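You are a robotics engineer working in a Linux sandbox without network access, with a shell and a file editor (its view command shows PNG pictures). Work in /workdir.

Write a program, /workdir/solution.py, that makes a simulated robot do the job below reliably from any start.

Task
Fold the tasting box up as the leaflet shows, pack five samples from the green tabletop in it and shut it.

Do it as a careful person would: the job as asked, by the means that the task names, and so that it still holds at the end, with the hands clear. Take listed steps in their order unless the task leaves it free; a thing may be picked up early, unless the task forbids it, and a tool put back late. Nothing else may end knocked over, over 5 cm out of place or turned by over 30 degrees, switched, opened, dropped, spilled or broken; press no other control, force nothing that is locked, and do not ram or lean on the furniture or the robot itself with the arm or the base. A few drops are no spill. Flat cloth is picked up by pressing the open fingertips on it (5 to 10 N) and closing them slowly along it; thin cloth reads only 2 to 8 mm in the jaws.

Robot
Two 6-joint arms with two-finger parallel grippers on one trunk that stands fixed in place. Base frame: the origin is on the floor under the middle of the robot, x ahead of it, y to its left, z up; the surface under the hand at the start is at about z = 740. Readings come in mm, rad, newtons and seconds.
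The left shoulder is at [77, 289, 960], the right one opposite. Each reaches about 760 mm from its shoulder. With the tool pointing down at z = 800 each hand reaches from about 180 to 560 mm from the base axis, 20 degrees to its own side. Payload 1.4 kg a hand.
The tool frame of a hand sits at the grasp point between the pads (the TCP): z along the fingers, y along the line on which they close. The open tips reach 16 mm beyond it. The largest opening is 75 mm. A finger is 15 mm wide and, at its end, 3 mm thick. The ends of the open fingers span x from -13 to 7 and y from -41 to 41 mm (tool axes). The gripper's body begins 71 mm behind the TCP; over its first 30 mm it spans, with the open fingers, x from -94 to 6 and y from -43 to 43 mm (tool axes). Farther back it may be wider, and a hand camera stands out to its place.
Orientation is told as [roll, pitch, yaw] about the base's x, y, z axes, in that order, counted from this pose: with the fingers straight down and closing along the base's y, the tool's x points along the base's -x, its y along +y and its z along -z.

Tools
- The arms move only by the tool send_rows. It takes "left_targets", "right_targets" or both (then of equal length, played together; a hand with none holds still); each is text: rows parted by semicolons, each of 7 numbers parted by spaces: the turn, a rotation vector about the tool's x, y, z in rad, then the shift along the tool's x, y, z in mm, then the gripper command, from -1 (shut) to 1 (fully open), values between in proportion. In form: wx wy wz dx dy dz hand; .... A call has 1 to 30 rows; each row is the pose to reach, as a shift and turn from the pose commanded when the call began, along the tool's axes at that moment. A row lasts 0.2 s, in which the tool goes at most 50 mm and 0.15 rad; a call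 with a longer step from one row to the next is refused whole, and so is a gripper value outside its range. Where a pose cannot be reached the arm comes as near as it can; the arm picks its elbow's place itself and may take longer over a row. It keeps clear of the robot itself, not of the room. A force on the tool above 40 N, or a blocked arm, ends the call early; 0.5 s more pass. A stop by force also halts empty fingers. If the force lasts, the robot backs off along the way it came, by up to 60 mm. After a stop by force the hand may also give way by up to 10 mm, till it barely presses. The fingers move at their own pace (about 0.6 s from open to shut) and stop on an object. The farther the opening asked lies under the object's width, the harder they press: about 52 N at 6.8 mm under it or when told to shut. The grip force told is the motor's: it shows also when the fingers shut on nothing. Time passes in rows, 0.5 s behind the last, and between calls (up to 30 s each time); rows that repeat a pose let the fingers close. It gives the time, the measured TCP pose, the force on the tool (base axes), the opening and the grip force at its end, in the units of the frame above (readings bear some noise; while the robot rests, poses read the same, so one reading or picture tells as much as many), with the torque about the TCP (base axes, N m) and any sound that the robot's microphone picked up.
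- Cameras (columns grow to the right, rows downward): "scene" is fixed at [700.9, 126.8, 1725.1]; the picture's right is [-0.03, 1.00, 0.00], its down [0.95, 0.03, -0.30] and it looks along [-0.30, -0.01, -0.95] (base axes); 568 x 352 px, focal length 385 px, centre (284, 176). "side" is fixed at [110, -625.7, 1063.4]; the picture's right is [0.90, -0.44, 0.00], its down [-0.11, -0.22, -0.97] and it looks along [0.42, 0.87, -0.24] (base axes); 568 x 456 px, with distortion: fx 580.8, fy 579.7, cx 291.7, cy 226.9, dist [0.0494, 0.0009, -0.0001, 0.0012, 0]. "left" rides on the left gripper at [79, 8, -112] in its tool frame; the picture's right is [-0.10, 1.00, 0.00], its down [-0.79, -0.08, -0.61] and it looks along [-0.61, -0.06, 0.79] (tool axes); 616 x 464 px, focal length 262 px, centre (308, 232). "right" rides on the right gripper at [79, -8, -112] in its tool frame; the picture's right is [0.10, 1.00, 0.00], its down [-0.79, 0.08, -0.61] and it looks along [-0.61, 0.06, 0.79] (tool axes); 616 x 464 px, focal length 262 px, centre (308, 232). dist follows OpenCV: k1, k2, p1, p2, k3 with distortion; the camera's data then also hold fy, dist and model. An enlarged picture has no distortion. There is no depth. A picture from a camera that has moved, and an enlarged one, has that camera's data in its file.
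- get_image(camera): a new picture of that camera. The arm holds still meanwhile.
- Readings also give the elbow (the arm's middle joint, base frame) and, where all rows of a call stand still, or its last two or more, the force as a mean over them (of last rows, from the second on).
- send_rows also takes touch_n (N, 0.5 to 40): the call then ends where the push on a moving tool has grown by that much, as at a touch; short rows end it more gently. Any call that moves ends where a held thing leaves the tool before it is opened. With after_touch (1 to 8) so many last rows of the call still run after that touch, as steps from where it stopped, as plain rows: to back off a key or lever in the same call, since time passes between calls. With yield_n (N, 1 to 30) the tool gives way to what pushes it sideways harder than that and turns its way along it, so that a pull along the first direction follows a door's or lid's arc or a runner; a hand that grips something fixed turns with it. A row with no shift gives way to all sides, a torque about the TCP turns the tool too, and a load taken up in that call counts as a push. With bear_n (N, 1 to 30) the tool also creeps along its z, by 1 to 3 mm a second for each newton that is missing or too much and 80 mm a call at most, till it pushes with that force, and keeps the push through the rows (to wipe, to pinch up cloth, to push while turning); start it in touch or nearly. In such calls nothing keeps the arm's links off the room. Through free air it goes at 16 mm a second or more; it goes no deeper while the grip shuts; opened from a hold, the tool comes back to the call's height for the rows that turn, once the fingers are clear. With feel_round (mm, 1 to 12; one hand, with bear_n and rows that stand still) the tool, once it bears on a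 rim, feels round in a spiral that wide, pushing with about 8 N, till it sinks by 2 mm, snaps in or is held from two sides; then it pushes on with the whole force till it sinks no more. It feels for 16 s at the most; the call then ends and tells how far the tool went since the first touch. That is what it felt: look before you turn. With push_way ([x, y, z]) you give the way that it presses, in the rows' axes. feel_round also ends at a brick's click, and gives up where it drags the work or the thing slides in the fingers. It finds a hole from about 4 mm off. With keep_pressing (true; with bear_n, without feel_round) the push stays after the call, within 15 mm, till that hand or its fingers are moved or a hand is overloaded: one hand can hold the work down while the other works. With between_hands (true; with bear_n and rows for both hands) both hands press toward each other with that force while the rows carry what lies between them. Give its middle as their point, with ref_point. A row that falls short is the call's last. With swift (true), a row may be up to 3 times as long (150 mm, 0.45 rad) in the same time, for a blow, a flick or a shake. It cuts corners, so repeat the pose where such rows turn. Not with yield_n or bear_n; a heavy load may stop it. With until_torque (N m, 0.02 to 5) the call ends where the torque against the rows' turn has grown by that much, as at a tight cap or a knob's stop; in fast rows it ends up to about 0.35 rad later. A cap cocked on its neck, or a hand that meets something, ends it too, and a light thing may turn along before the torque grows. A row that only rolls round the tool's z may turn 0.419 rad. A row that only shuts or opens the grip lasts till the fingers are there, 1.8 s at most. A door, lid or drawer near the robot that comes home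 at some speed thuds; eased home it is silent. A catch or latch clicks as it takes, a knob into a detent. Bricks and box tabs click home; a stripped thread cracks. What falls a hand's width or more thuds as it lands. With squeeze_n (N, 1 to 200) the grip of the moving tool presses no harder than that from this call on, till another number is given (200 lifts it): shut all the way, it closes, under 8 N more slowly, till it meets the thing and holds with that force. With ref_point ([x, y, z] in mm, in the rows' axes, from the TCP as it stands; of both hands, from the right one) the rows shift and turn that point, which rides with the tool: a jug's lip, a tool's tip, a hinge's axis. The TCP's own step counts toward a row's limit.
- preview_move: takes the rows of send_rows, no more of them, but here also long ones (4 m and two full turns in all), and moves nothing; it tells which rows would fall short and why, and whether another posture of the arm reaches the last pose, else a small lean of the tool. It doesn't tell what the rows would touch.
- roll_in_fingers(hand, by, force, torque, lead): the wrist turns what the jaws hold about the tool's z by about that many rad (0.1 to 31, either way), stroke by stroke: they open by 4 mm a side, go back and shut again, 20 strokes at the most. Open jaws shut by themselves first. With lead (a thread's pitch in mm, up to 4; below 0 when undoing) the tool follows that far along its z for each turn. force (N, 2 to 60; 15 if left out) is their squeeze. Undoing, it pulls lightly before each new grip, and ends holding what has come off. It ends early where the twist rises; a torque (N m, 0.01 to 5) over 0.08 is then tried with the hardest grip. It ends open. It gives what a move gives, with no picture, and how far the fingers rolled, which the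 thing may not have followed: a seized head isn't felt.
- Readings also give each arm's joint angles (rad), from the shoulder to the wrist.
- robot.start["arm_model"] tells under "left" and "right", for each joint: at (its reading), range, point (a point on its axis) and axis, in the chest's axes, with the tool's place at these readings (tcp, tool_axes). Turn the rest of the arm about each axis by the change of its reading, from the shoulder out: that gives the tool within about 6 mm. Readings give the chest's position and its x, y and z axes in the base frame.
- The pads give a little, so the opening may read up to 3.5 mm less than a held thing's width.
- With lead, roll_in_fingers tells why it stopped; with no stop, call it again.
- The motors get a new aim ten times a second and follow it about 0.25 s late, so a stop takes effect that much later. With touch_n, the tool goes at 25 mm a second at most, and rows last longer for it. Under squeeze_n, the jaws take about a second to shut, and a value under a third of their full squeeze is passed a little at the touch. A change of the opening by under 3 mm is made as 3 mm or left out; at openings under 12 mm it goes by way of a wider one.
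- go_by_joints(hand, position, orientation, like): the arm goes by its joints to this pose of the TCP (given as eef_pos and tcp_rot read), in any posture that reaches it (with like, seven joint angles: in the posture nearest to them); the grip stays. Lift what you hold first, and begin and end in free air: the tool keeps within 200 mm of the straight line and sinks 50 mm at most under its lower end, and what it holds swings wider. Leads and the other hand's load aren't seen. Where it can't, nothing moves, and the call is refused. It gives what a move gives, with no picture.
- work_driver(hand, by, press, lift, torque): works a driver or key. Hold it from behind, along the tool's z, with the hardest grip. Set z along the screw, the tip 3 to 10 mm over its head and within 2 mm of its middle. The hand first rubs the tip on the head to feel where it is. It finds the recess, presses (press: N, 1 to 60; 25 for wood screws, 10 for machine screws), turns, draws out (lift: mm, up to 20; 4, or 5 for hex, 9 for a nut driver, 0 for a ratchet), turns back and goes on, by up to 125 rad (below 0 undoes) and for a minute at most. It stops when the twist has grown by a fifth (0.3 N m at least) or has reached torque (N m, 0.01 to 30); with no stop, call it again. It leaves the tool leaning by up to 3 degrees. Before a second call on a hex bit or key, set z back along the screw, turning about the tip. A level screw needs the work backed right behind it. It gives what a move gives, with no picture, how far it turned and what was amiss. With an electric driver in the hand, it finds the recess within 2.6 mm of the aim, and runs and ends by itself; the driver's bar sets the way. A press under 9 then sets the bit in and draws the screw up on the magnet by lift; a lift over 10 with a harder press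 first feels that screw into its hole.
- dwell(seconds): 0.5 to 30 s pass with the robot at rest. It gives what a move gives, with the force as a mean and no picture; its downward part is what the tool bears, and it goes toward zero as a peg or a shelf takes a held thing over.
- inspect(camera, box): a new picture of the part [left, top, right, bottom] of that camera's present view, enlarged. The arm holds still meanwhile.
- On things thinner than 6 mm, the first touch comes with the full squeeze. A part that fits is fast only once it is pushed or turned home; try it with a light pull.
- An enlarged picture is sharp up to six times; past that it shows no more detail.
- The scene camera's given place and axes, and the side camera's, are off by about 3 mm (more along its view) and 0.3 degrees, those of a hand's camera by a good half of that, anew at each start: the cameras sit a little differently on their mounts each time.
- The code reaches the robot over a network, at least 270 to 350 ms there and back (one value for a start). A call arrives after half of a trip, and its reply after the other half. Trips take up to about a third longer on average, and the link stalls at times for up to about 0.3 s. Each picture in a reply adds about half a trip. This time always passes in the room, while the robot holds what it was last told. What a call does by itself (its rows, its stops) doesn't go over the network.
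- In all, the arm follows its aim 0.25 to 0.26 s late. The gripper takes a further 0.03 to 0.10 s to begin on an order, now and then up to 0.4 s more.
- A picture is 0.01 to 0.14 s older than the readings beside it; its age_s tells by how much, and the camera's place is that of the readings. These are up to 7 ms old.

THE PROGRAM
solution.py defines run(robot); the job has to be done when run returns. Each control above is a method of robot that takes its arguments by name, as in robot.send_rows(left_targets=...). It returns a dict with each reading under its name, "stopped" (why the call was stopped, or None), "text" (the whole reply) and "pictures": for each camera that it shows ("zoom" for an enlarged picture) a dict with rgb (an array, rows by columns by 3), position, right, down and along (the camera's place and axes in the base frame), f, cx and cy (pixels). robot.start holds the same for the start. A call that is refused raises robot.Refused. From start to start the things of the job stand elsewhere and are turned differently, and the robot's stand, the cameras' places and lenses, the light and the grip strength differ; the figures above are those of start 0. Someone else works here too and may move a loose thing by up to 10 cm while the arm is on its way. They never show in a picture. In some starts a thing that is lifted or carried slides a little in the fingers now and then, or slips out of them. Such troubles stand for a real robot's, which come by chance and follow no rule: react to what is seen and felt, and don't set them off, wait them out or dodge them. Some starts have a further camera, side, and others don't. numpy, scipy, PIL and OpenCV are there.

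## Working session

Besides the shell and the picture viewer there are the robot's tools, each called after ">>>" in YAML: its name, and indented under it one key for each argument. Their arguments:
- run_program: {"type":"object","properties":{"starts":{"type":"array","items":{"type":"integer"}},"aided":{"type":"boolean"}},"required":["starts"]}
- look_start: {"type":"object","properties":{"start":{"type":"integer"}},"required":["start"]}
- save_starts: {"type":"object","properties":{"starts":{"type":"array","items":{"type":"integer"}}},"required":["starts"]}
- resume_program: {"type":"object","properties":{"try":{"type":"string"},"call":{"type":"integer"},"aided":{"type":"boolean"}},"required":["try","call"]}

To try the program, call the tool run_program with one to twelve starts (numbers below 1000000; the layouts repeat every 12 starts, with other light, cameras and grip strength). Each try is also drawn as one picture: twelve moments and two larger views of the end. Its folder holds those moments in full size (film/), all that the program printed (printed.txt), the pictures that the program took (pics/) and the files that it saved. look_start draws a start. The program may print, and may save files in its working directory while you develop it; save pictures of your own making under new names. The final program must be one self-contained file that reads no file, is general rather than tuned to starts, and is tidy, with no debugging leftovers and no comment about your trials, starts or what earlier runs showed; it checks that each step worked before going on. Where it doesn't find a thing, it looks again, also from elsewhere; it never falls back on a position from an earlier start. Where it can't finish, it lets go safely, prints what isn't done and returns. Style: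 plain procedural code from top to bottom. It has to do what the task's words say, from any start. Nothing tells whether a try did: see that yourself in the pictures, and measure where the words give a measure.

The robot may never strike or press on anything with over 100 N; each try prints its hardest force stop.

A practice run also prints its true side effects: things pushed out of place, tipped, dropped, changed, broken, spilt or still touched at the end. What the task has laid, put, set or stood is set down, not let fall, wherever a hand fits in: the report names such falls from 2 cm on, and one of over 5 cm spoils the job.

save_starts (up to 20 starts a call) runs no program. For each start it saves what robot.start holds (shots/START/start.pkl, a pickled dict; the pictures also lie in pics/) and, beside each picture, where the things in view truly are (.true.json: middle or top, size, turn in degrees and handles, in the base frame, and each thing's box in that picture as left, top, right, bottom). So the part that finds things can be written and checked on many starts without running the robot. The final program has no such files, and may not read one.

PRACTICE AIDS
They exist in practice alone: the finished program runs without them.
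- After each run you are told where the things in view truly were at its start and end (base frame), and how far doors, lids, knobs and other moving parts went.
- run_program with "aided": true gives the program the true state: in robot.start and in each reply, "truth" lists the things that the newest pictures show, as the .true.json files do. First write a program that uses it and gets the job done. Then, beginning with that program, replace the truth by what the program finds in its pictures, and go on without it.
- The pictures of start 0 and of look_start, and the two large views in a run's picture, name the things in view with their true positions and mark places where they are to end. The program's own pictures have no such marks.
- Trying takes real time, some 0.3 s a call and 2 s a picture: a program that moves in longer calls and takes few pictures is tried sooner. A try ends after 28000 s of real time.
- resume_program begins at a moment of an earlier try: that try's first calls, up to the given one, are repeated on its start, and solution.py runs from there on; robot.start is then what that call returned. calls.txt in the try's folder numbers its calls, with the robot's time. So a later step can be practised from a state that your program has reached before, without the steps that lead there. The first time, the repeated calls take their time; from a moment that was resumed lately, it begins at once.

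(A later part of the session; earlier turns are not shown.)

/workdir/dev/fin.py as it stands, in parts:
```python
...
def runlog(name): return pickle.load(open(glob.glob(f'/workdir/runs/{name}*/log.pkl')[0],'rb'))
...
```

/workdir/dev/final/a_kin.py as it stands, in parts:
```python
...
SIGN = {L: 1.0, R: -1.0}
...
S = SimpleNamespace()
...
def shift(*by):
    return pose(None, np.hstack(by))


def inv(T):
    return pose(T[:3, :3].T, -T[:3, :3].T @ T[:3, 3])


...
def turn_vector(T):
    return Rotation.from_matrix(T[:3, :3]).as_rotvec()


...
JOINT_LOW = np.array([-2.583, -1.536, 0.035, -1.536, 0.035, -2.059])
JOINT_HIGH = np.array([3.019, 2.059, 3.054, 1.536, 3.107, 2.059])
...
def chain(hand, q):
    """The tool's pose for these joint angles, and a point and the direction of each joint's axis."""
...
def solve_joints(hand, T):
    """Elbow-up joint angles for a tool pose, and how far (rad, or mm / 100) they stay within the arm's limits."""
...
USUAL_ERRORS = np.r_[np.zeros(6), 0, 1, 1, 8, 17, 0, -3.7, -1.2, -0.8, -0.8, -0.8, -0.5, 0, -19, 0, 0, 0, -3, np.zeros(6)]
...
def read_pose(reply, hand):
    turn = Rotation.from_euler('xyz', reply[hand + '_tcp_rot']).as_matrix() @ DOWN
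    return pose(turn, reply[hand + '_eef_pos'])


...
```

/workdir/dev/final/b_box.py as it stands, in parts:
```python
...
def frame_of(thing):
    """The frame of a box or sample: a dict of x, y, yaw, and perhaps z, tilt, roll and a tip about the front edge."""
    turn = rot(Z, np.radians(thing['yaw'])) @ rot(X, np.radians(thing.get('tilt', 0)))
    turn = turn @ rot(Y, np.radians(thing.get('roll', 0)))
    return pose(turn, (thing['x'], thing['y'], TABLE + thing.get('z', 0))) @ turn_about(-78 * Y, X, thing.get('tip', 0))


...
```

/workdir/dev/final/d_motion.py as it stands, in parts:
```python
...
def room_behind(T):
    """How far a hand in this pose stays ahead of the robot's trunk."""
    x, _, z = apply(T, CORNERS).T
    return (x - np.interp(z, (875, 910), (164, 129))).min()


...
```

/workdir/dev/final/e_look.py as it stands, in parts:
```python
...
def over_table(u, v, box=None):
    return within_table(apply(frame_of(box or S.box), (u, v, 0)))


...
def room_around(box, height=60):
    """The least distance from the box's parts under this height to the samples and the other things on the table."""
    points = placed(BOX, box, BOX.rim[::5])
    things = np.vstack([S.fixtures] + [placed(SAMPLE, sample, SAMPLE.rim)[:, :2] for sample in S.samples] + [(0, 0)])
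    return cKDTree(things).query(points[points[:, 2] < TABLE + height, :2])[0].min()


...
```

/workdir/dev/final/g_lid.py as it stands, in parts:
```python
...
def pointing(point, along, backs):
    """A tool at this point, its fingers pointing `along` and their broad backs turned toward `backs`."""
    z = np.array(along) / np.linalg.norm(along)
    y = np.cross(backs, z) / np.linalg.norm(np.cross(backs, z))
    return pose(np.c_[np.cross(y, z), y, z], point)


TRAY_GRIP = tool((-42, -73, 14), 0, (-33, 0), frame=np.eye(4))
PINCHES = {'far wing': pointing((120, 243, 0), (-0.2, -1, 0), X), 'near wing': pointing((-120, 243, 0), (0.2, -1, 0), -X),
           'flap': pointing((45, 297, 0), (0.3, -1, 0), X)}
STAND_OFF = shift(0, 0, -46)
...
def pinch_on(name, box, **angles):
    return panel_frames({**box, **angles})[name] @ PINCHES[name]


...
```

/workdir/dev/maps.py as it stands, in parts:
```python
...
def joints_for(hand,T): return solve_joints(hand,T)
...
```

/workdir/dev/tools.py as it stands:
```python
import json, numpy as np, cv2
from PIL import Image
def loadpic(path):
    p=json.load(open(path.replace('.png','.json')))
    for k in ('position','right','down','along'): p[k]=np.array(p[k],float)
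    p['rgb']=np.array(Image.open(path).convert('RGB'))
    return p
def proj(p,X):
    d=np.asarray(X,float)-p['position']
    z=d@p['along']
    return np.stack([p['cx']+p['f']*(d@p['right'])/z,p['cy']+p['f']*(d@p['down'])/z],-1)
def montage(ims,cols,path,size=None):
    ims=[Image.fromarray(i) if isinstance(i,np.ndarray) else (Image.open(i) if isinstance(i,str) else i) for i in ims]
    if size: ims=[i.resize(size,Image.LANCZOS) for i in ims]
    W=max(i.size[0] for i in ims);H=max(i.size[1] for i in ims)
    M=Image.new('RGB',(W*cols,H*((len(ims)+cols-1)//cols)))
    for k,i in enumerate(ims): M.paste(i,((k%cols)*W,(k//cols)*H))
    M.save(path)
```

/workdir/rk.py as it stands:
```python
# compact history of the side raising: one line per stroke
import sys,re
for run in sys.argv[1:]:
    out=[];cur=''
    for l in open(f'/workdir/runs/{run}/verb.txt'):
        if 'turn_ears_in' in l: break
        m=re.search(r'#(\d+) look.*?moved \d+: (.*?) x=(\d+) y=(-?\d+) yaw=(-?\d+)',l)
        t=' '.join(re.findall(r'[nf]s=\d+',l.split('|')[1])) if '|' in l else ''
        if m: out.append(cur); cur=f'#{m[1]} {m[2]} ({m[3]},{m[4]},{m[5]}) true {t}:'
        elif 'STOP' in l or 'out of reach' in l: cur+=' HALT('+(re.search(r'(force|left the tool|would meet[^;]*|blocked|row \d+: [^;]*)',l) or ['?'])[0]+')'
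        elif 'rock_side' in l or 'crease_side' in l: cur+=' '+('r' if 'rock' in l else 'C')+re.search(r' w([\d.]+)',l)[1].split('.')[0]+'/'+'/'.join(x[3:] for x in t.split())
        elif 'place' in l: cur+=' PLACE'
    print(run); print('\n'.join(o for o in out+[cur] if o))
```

View /tmp/m.png

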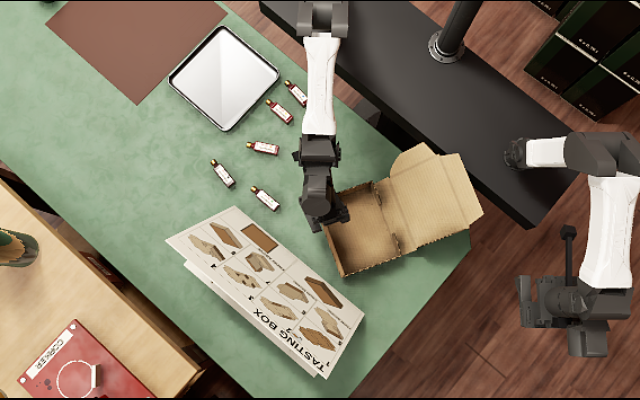

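```bash
cd /workdir && cat > /tmp/w1.py <<'E'
exec(open('/workdir/dev/fin.py').read())
import itertools
c=[c for c in pickle.load(open('/workdir/runs/055_start7/snaps.pkl','rb'))][-1]; vars(S).update(c['state'])
for h in SIGN: S.arm[h].errors=USUAL_ERRORS
def marg(h,T):
    q,m=joints_for(h,T); return min(m,room_behind(chain(h,q)[0])/100)
base={**S.box,'tip':0,'back':38,'lid':-2,'far wing':88}
print(S.fixtures[:,0].min(), S.fixtures[:,1].min(), S.fixtures[:,1].max())
res=[]
for yaw in range(20,121,10):
  for x in range(370,500,20):
    for y in range(20,221,40):
      b={**base,'x':x,'y':y,'yaw':yaw}; room=room_around(b)
      if room<12 or over_table(0,70,b)<0: continue
      m0=marg(R,frame_of(b)@TRAY_GRIP)
      if m0<0.03: continue
      for tip in (0,15,30,45):
        t={**b,'tip':tip}; m1=min(m0,marg(R,frame_of(t)@TRAY_GRIP))
        if m1<0.03: continue
        for psi in (0,0.2,0.5,0.9):
          PINCHES['near wing']=pointing((-120,243-psi*8,0),(psi,-1,0),-X)
          m=m1
          for a,so in ((0,1),(155,0),(88,1),(0,0),(78,0)):
            T=pinch_on('near wing',t,**{'near wing':a}); m=min(m,marg(L,T@STAND_OFF if so else T))
            if m<-0.1: break
          res.append((round(m,2),yaw,x,y,tip,psi,round(room),round(m1,2)))
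res.sort(reverse=True); print(len(res))
for r in res[:25]: print(r)
E
time python3 /tmp/w1.py
```

```text
234.0 -520.0 288.0
2492
(np.float64(0.19), 70, 430, 20, 30, 0, 19, np.float64(0.19))
(np.float64(0.1), 70, 430, 60, 30, 0.2, 30, np.float64(0.1))
(np.float64(0.1), 70, 430, 60, 30, 0, 30, np.float64(0.1))
(np.float64(0.1), 20, 430, 60, 30, 0.2, 22, np.float64(0.91))
(np.float64(0.1), 20, 430, 20, 30, 0.2, 24, np.float64(0.85))
(np.float64(0.07), 30, 430, 100, 30, 0, 14, np.float64(1.08))
(np.float64(0.07), 30, 430, 60, 30, 0, 16, np.float64(1.03))
(np.float64(0.07), 30, 430, 20, 30, 0, 18, np.float64(0.98))
(np.float64(0.07), 20, 430, 20, 30, 0, 24, np.float64(0.85))
(np.float64(0.06), 20, 410, 20, 30, 0, 34, np.float64(0.74))
(np.float64(0.03), 60, 430, 180, 30, 0, 20, np.float64(0.11))
(np.float64(0.03), 60, 430, 140, 30, 0, 20, np.float64(0.28))
(np.float64(0.03), 60, 430, 100, 30, 0, 20, np.float64(0.43))
(np.float64(0.03), 60, 430, 60, 30, 0, 22, np.float64(0.55))
(np.float64(0.03), 60, 430, 20, 30, 0, 22, np.float64(0.63))
(np.float64(0.01), 50, 370, 220, 45, 0, 74, np.float64(0.74))
(np.float64(0.0), 70, 430, 20, 30, 0.2, 19, np.float64(0.19))
(np.float64(0.0), 70, 410, 100, 30, 0, 49, np.float64(0.17))
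(np.float64(0.0), 70, 410, 60, 30, 0, 50, np.float64(0.29))
(np.float64(0.0), 70, 410, 20, 30, 0, 36, np.float64(0.38))
(np.float64(0.0), 60, 370, 220, 45, 0, 80, np.float64(0.23))
(np.float64(0.0), 50, 390, 220, 45, 0, 54, np.float64(0.57))
(np.float64(0.0), 50, 370, 180, 45, 0, 74, np.float64(0.71))
(np.float64(-0.0), 40, 390, 220, 45, 0, 51, np.float64(0.8))
(np.float64(-0.01), 60, 390, 220, 45, 0, 60, np.float64(0.05))
real	0m6.284s
user	0m6.176s
sys	0m0.129s
```

```bash
cd /workdir && cat > /tmp/w2.py <<'E'
exec(open('/workdir/dev/fin.py').read())
c=[c for c in pickle.load(open('/workdir/runs/055_start7/snaps.pkl','rb'))][-1]; vars(S).update(c['state'])
for h in SIGN: S.arm[h].errors=USUAL_ERRORS
def marg(h,T):
    q,m=joints_for(h,T); r=room_behind(chain(h,q)[0])/100
    j=np.minimum(q-JOINT_LOW,JOINT_HIGH-q); return (r,'trunk') if r<m else (m,'j%d'%(j.argmin()+1) if abs(j.min()-m)<1e-6 else 'reach')
base={**S.box,'tip':0,'back':38,'lid':-2,'far wing':88}
SO={'ax':shift(0,0,-38),'side':shift(-26,0,-8)}
for so in SO:
 for yaw in range(10,91,10):
  res=[]
  for x in range(390,460,10):
    for y in range(20,181,20):
      b={**base,'x':x,'y':y,'yaw':yaw}; room=room_around(b)
      if room<12 or over_table(0,70,b)<0: continue
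      m0=marg(R,frame_of(b)@TRAY_GRIP)
      if m0[0]<0.03: continue
      for tip in (10,15,20,25,30,35,40):
        t={**b,'tip':tip}; m1=min(m0,marg(R,frame_of(t)@TRAY_GRIP))
        if m1[0]<0.03: continue
        for psi in (-0.15,0,0.2,0.4):
          PINCHES['near wing']=pointing((-120,243-psi*8,0),(psi,-1,0),-X)
          m=(m1[0],'R'+m1[1])
          for a,s in ((0,1),(155,0),(88,1),(0,0),(45,0),(110,0)):
            T=pinch_on('near wing',t,**{'near wing':a}); k=marg(L,T@SO[so] if s else T); m=min(m,(k[0],k[1]+'@%d%s'%(a,'s'*s)))
            if m[0]<-0.0: break
          res.append((round(float(m[0]),2),m[1],x,y,tip,psi,round(room)))
  res.sort(reverse=True); print(so,yaw,res[:2],next((r for r in res if r[3]>=80),None),sum(r[0]>.06 for r in res))
E
time python3 /tmp/w2.py | sed "s/'//g"
```

```text
ax 10 [(0.05, j6@0, 400, 20, 35, 0.2, 25), (0.02, trunk@0s, 390, 40, 35, 0.2, 46)] (-0.01, j6@0s, 410, 100, 40, 0.4, 50) 0
ax 20 [(0.21, j6@0, 440, 20, 30, 0.2, 14), (0.17, trunk@0s, 410, 20, 35, 0, 34)] (0.1, j6@0s, 400, 80, 40, 0, 52) 51
ax 30 [(0.31, j6@0s, 430, 20, 35, -0.15, 18), (0.25, j6@0s, 430, 40, 35, -0.15, 16)] (0.22, trunk@0s, 430, 80, 35, 0, 15) 107
ax 40 [(0.26, trunk@0s, 430, 120, 35, -0.15, 13), (0.26, trunk@0s, 430, 100, 35, -0.15, 13)] (0.26, trunk@0s, 430, 120, 35, -0.15, 13) 82
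ax 50 [(0.26, trunk@0s, 430, 180, 35, -0.15, 14), (0.26, trunk@0s, 430, 160, 35, -0.15, 14)] (0.26, trunk@0s, 430, 180, 35, -0.15, 14) 115
ax 60 [(0.34, trunk@0s, 430, 80, 35, -0.15, 21), (0.34, trunk@0s, 430, 60, 35, -0.15, 22)] (0.34, trunk@0s, 430, 80, 35, -0.15, 21) 135
ax 70 [(0.21, Rreach, 410, 20, 35, -0.15, 36), (0.19, trunk@0s, 400, 60, 35, 0, 59)] (0.18, Rreach, 400, 80, 35, 0, 59) 60
ax 80 [(0.06, Rreach, 400, 20, 30, 0, 35), (0.03, j4@0s, 420, 20, 25, 0.2, 15)] (-0.06, j4@0s, 400, 80, 25, 0.4, 55) 0
ax 90 [(-0.15, trunk@0s, 400, 20, 20, 0, 21), (-0.2, trunk@0s, 400, 20, 20, -0.15, 21)] (-0.35, trunk@0s, 400, 80, 15, 0.4, 54) 0
side 10 [(0.02, j6@0, 410, 20, 35, 0.2, 23), (-0.0, trunk@0s, 410, 40, 30, 0.2, 43)] (-0.0, j6@0s, 430, 100, 40, 0.4, 30) 0
side 20 [(0.14, trunk@0s, 420, 40, 40, 0, 34), (0.14, trunk@0s, 420, 20, 40, 0, 31)] (0.07, trunk@0s, 430, 80, 35, 0.2, 22) 25
side 30 [(0.26, trunk@0s, 430, 60, 40, -0.15, 16), (0.25, trunk@0s, 430, 40, 40, -0.15, 16)] (0.21, j6@0, 430, 80, 40, -0.15, 15) 32
side 40 [(0.26, trunk@0s, 430, 120, 40, -0.15, 13), (0.26, trunk@0s, 430, 100, 40, -0.15, 13)] (0.26, trunk@0s, 430, 120, 40, -0.15, 13) 35
side 50 [(0.34, trunk@0s, 430, 140, 40, -0.15, 14), (0.34, trunk@0s, 430, 120, 40, -0.15, 14)] (0.34, trunk@0s, 430, 140, 40, -0.15, 14) 74
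side 60 [(0.34, Rreach, 420, 80, 40, -0.15, 30), (0.31, trunk@0s, 410, 120, 40, -0.15, 40)] (0.34, Rreach, 420, 80, 40, -0.15, 30) 115
side 70 [(0.21, Rreach, 410, 20, 35, -0.15, 36), (0.21, Rreach, 390, 40, 40, -0.15, 62)] (0.18, trunk@0s, 400, 80, 35, -0.15, 59) 92
side 80 [(0.12, j6@155, 390, 20, 30, 0, 45), (0.11, Rreach, 390, 40, 30, 0, 49)] (0.04, trunk@0s, 420, 80, 20, 0.4, 42) 3
side 90 [(-0.02, trunk@0s, 390, 60, 20, 0.2, 44), (-0.06, trunk@0s, 400, 20, 20, -0.15, 21)] (-0.13, j4@0s, 400, 80, 15, 0.4, 54) 0
real	0m41.184s
user	0m41.236s
sys	0m0.086s
```

```bash
cd /workdir && cat > /tmp/w3.py <<'E'
exec(open('/tmp/w2.py').read().split("SO=")[0])
SO=shift(0,0,-40)
for s,name in ((-1,'near wing'),(1,'far wing')):
 for psi in (0.05,0.2):
  PINCHES[name]=pointing((s*121,243,0),(-s*psi,-1,0),s*X)
  for yaw in range(20,81,10):
   res=[]
   for x in range(380,460,10):
    for y in range(60,201,20):
      b={**base,'x':x,'y':y,'yaw':yaw}; room=room_around(b)
      if room<14 or over_table(0,70,b)<0: continue
      m0=marg(R,frame_of(b)@TRAY_GRIP)
      if m0[0]<0.03: continue
      for tip in (10,20,26,30,34,38):
        t={**b,'tip':tip}; m1=min(m0,marg(R,frame_of(t)@TRAY_GRIP))
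        if m1[0]<0.03: continue
        m=(m1[0],'R'+m1[1])
        for a,k in ((0,1),(155,0),(88,1),(0,0),(45,0),(110,0)):
            T=pinch_on(name,t,**{name:a}); k2=marg(L,T@SO if k else T); m=min(m,(k2[0],k2[1]+'@%d%s'%(a,'s'*k)))
            if m[0]<-0.0: break
        res.append((round(float(m[0]),2),m[1],x,y,tip,round(room)))
   res.sort(reverse=True); print(name,psi,yaw,res[:2],sum(r[0]>.06 for r in res))
E
time python3 /tmp/w3.py | sed "s/'//g"
```

```text
near wing 0.05 20 [(0.13, j4@88s, 410, 60, 38, 42), (0.12, j6@0s, 420, 60, 38, 32)] 8
near wing 0.05 30 [(0.15, j4@88s, 420, 120, 38, 24), (0.14, trunk@0s, 430, 120, 34, 14)] 16
near wing 0.05 40 [(0.13, trunk@0s, 420, 200, 38, 21), (0.13, trunk@0s, 420, 180, 38, 21)] 8
near wing 0.05 50 [(0.17, j4@88s, 420, 200, 38, 24), (0.17, j4@88s, 420, 180, 38, 24)] 22
near wing 0.05 60 [(0.23, trunk@0s, 430, 120, 34, 20), (0.22, trunk@0s, 430, 100, 34, 20)] 36
near wing 0.05 70 [(0.16, Rreach, 410, 60, 34, 50), (0.13, trunk@0s, 400, 100, 34, 59)] 18
near wing 0.05 80 [(0.04, trunk@88s, 390, 60, 30, 52), (-0.02, trunk@0s, 380, 80, 30, 71)] 0
near wing 0.2 20 [(0.11, trunk@0s, 430, 60, 30, 22), (0.09, j4@88s, 430, 80, 34, 22)] 6
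near wing 0.2 30 [(0.05, trunk@0s, 430, 140, 34, 14), (0.05, trunk@0s, 430, 120, 34, 14)] 0
near wing 0.2 40 [(0.01, j4@88s, 420, 200, 38, 21), (0.01, j4@88s, 420, 180, 38, 21)] 0
near wing 0.2 50 [(0.06, trunk@0s, 430, 100, 34, 15), (0.06, trunk@0s, 430, 80, 34, 16)] 0
near wing 0.2 60 [(0.11, j4@88s, 430, 160, 34, 20), (0.1, trunk@0s, 420, 180, 34, 30)] 8
near wing 0.2 70 [(0.1, trunk@0s, 420, 80, 30, 39), (0.1, trunk@0s, 420, 60, 30, 40)] 5
near wing 0.2 80 [(-0.01, trunk@0s, 380, 80, 30, 71), (-0.01, j4@0s, 390, 60, 30, 52)] 0
far wing 0.05 20 [(0.05, j6@155, 380, 60, 30, 72), (0.04, j6@155, 390, 60, 30, 62)] 0
far wing 0.05 30 [(0.26, j4@0s, 380, 60, 30, 66), (0.24, j4@0s, 390, 60, 30, 56)] 47
far wing 0.05 40 [(0.46, j4@88s, 400, 60, 26, 43), (0.46, j4@88s, 390, 60, 26, 53)] 126
far wing 0.05 50 [(0.67, j6@155, 420, 60, 20, 26), (0.67, j3@155, 410, 60, 20, 36)] 219
far wing 0.05 60 [(0.69, j3@155, 430, 60, 20, 22), (0.67, j3@155, 420, 60, 20, 32)] 254
far wing 0.05 70 [(0.47, trunk@88s, 400, 60, 26, 59), (0.45, Rreach, 400, 80, 26, 59)] 125
far wing 0.05 80 [(0.14, Rreach, 380, 60, 30, 62), (0.13, trunk@88s, 390, 60, 26, 52)] 6
far wing 0.2 20 [(0.01, j6@155, 390, 60, 20, 62), (0.01, j6@155, 380, 60, 20, 72)] 0
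far wing 0.2 30 [(0.26, j6@155, 380, 60, 20, 66), (0.25, j6@155, 390, 60, 20, 56)] 32
far wing 0.2 40 [(0.44, j4@0s, 400, 60, 20, 43), (0.44, j4@0s, 390, 60, 20, 53)] 99
far wing 0.2 50 [(0.54, j4@88s, 430, 60, 20, 16), (0.54, j4@88s, 420, 60, 20, 26)] 170
far wing 0.2 60 [(0.57, j4@88s, 430, 60, 20, 22), (0.57, j4@88s, 420, 60, 20, 32)] 209
far wing 0.2 70 [(0.5, trunk@88s, 420, 60, 20, 40), (0.44, Rreach, 420, 80, 20, 39)] 137
far wing 0.2 80 [(0.21, trunk@88s, 380, 80, 26, 71), (0.21, trunk@88s, 380, 60, 26, 62)] 12
real	0m31.075s
user	0m31.136s
sys	0m0.068s
```

```bash
cd /workdir
python3 rk.py 055_start3 055_start5 055_start7 | cut -c1-170
```

```text
055_start3
#71 ns=-3 (501,188,16) true : r74/ r64/ r62/15 r42/3
#78 ns=2 (498,187,16) true ns=3: r74/3 r64/3 r63/16 r41/4
#85 ns=3 (493,185,15) true ns=4: r74/4 r64/5 r63/22 r47/22 r46/31
#93 ns=7 (497,186,16) true ns=9: r74/9 r64/10 r63/24 r50/23 r16/8
#101 ns=7 (507,190,16) true ns=9: r74/9 r64/9 r63/24 r48/23
#108 ns=13 (512,192,17) true ns=12: PLACE
#111 ns=8 (512,192,17) true ns=12:
#115 ns=8 (397,199,13) true ns=12:
#118 ns=10 fs=1 (398,200,13) true : r74/ r68/ r67/17 r53/8
#125 ns=11 fs=9 (397,198,13) true fs=8: r74/8 r67/8 r65/25 r47/24 r46/33 r46/41
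#134 ns=11 fs=16 (387,196,12) true fs=16: r74/16 r65/16 r47/29 r46/38 r46/46 r45/55
#143 ns=11 fs=24 (379,195,11) true fs=23: r74/23 r66/23 r51/40 r43/49 r42/58 r35/71
#152 ns=11 fs=31 (375,191,12) true fs=32: r74/32 r52/50 r22/98
#158 ns=11 fs=50 (371,190,11) true fs=48: C74/48 C27/115/12
#164 ns=10 fs=67 (359,187,10) true fs=66: C74/66 C29/130/12
#170 ns=13 fs=81 (354,185,10) true fs=76: PLACE
#173 ns=11 fs=77 (351,185,9) true fs=76:
#177 ns=11 fs=77 (439,196,1) true fs=76:
#180 ns=8 fs=80 (439,196,1) true ns=12 fs=76: r74/12 r61/12/76 r47/28/76 r46/39/76 r46/47/76 r45/55/76
#189 ns=26 fs=81 (440,196,1) true ns=25 fs=76: r74/25 r56/26/76 HALT(force)
#194 ns=44 fs=79 (453,195,2) true ns=40 fs=75:
#198 ns=44 fs=77 (453,196,2) true ns=40 fs=75: C74/40/75 C22/117/75
#204 ns=70 fs=77 (455,196,3) true ns=69 fs=75: C74/69/75 C27/127/75
#210 ns=76 fs=77 (456,195,3) true ns=75 fs=75:
055_start5
 PLACE
#78 fs=1 (410,156,15) true : r75/ r67/ r66/17 r62/18
#85 fs=9 (411,156,15) true fs=8: r75/8 r68/9 r66/26 HALT(force)
#91 fs=8 (408,156,15) true fs=12:
#95 fs=12 (409,156,15) true fs=12: r75/12 r67/13 r65/30 r57/38 r47/40 r47/49
#104 fs=19 (403,153,14) true fs=20: r74/20 r65/20 r52/36 r45/44 r44/53 r44/62
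#113 fs=27 (399,149,13) true fs=27: r75/27 r65/28 r56/46 r41/54 r41/63 r36/74
#122 fs=37 (394,146,13) true fs=36: r75/36 r52/54 r25/99
#128 fs=50 (393,144,12) true fs=49: C75/49 HALT(force)
#132 fs=50 (371,141,10) true fs=49:
#136 fs=50 (371,141,10) true fs=49: C75/49 C26/117
#142 fs=70 (366,138,10) true fs=68: C75/68 C30/135
#148 fs=81 (368,137,10) true fs=80: PLACE
#151 fs=81 (368,137,10) true fs=80:
#155 fs=79 (443,186,1) true fs=80:
#158 fs=83 (443,186,1) true fs=80: r75/ r64/80 r63/16/80 r61/28/80 r48/13/80
#166 ns=11 fs=83 (444,186,1) true ns=13 fs=80: r75/13/80 r63/13/80 r61/32/80 r56/43/80 r46/46/79
#174 ns=22 fs=82 (448,188,1) true ns=20 fs=79: r74/20/79 r63/20/79 r59/36/79 r51/46/79 r45/52/79
#182 ns=25 fs=82 (452,189,1) true ns=24 fs=79: r74/24/79 r63/24/79 r58/40/79 r52/51/79 r43/55/79
#190 ns=29 fs=82 (457,190,1) true ns=26 fs=79: r75/26/79 r63/26/79 r59/42/79 HALT(force)
#196 ns=54 fs=81 (461,188,1) true ns=50 fs=78:
#200 ns=53 fs=82 (461,188,1) true ns=50 fs=78: C72/50/78 C27/121/78
#206 ns=72 fs=81 (466,189,2) true ns=71 fs=78: C74/71/78 C29/135/78
#212 ns=81 fs=81 (466,190,2) true ns=80 fs=78:
055_start7
#70 fs=12 (346,39,-20) true : r75/ r70/ r69/17 r54/7
#77 fs=13 (345,39,-20) true fs=7: r74/7 r67/8 r66/24 HALT(force)
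#83 fs=9 (340,41,-21) true fs=8:
#87 fs=12 (342,40,-21) true fs=8: r74/8 r68/8 r66/25 r47/24 r47/34 r47/42
#96 fs=13 (331,45,-22) true fs=16: r74/16 r66/16 r51/31 r46/40 r46/48 r45/56
#105 fs=21 (323,48,-22) true fs=24: r74/24 r66/25 r54/42 r43/49 r42/58 r38/70
#114 fs=30 (316,49,-23) true fs=31: r74/31 r65/32 r50/54 r22/88
#121 fs=46 (303,54,-24) true fs=47: C75/47 C24/117
#127 fs=67 (296,56,-25) true fs=67: C75/67 C30/136
#133 fs=79 (294,54,-25) true fs=81: PLACE
#136 fs=81 (295,54,-25) true fs=81:
#140 fs=79 (393,160,0) true fs=81:
#143 fs=81 (393,160,0) true fs=81: r75/ r64/81 r63/16/81 r62/27/81 r52/19/80
#151 ns=9 fs=81 (396,159,1) true ns=11 fs=80: r74/11 r63/11/80 r62/26/80 r58/38/80 r46/40/80 r46/48/80
#160 ns=22 fs=81 (400,159,1) true ns=20 fs=80: r74/20/80 r64/20/80 r61/37/80 r56/49/80 r44/52/80 r44/61/80
#169 ns=31 fs=80 (408,160,2) true ns=29: r74/29/80 r64/29/80 r58/47/80 r39/57/80 r38/67/80 r38/76/80
#178 ns=39 fs=80 (420,162,2) true ns=37: r74/37/80 r48/57/80 r23/98/80
#184 ns=50 fs=80 (420,163,2) true ns=49 fs=80: C74/49/80 C24/126/80
#190 ns=75 fs=80 (423,164,3) true ns=74 fs=80:
```

```bash
cd /workdir && cat > /tmp/s3.py <<'E'
exec(open('/workdir/dev/fin.py').read())
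S.arm={h:SimpleNamespace(errors=USUAL_ERRORS) for h in SIGN}
for run,h,ns in (('055_start7','right',(258,259,260,272,273,285,286,287,297)),('055_start3','right',(276,277,289,290))):
    for e in runlog(run)['log']:
        if e['n'] in ns:
            r=e['r']; cmd,aim,slip,push=e['arm'][h]; qc,mc=solve_joints(h,cmd); M=read_pose(r,h); qm=solve_joints(h,M)[0]
            print(e['n'],'dq',(qc-qm).round(2),'dpos',(cmd[:3,3]-M[:3,3]).round(),'dang %.2f'%np.linalg.norm(turn_vector(inv(M)@cmd)),'q',qm.round(2),np.round(r[h+'_wrist_force']),'STOP' if r['stopped'] else '')
E
python3 /tmp/s3.py
```

```text
258 dq [-0.01  0.15  0.05  0.04  0.02 -0.01] dpos [-44. -49. -73.] dang 0.25 q [0.68 0.92 1.34 0.69 1.68 0.62] [ 1.  1. 27.] 
259 dq [-0.01  0.17  0.07  0.04  0.02 -0.01] dpos [-51. -55. -80.] dang 0.27 q [0.69 0.93 1.34 0.69 1.68 0.62] [ 4.  3. 29.] 
260 dq [-0.01  0.2   0.08  0.03  0.02 -0.01] dpos [-59. -61. -95.] dang 0.31 q [0.68 0.91 1.34 0.69 1.68 0.62] [-1. -0.  6.] STOP
272 dq [-0.    0.16  0.08  0.01 -0.   -0.01] dpos [-55. -44. -85.] dang 0.26 q [0.65 0.96 1.23 0.75 1.68 0.58] [-3. -1. 27.] 
273 dq [-0.    0.19  0.11  0.01 -0.   -0.01] dpos [ -67.  -53. -103.] dang 0.31 q [0.65 0.95 1.22 0.75 1.68 0.58] [-0.  0.  6.] STOP
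285 dq [-0.    0.16  0.08  0.02 -0.   -0.01] dpos [-56. -44. -85.] dang 0.26 q [0.65 0.95 1.24 0.75 1.68 0.57] [ 2.  3. 28.] 
286 dq [-0.    0.17  0.1   0.01 -0.   -0.01] dpos [-63. -49. -92.] dang 0.28 q [0.65 0.96 1.24 0.74 1.68 0.57] [ 2.  2. 30.] 
287 dq [-0.    0.21  0.11  0.01 -0.01 -0.01] dpos [ -71.  -55. -108.] dang 0.32 q [0.65 0.94 1.23 0.75 1.69 0.57] [-1. -0.  6.] STOP
297 dq [-0.    0.13  0.07  0.01 -0.   -0.01] dpos [-45. -35. -71.] dang 0.21 q [0.64 0.95 1.24 0.74 1.68 0.57] [-1.  0. 22.] 
276 dq [-0.    0.13  0.03 -0.01  0.01  0.01] dpos [-23. -20. -71.] dang 0.15 q [0.65 1.12 0.79 1.03 1.72 0.55] [ 3.  1. 22.] 
277 dq [-0.    0.2   0.07 -0.03  0.    0.01] dpos [ -46.  -36. -113.] dang 0.25 q [0.65 1.12 0.77 1.04 1.72 0.55] [4. 4. 6.] STOP
289 dq [-0.01  0.16  0.07  0.02 -0.01  0.  ] dpos [-51. -39. -88.] dang 0.24 q [0.63 1.26 0.71 1.01 1.74 0.59] [-4. -3. 23.] 
290 dq [-0.01  0.17  0.09  0.   -0.02  0.  ] dpos [-59. -43. -98.] dang 0.26 q [0.63 1.27 0.71 1.02 1.74 0.59] [-7. -4. 26.] 
```

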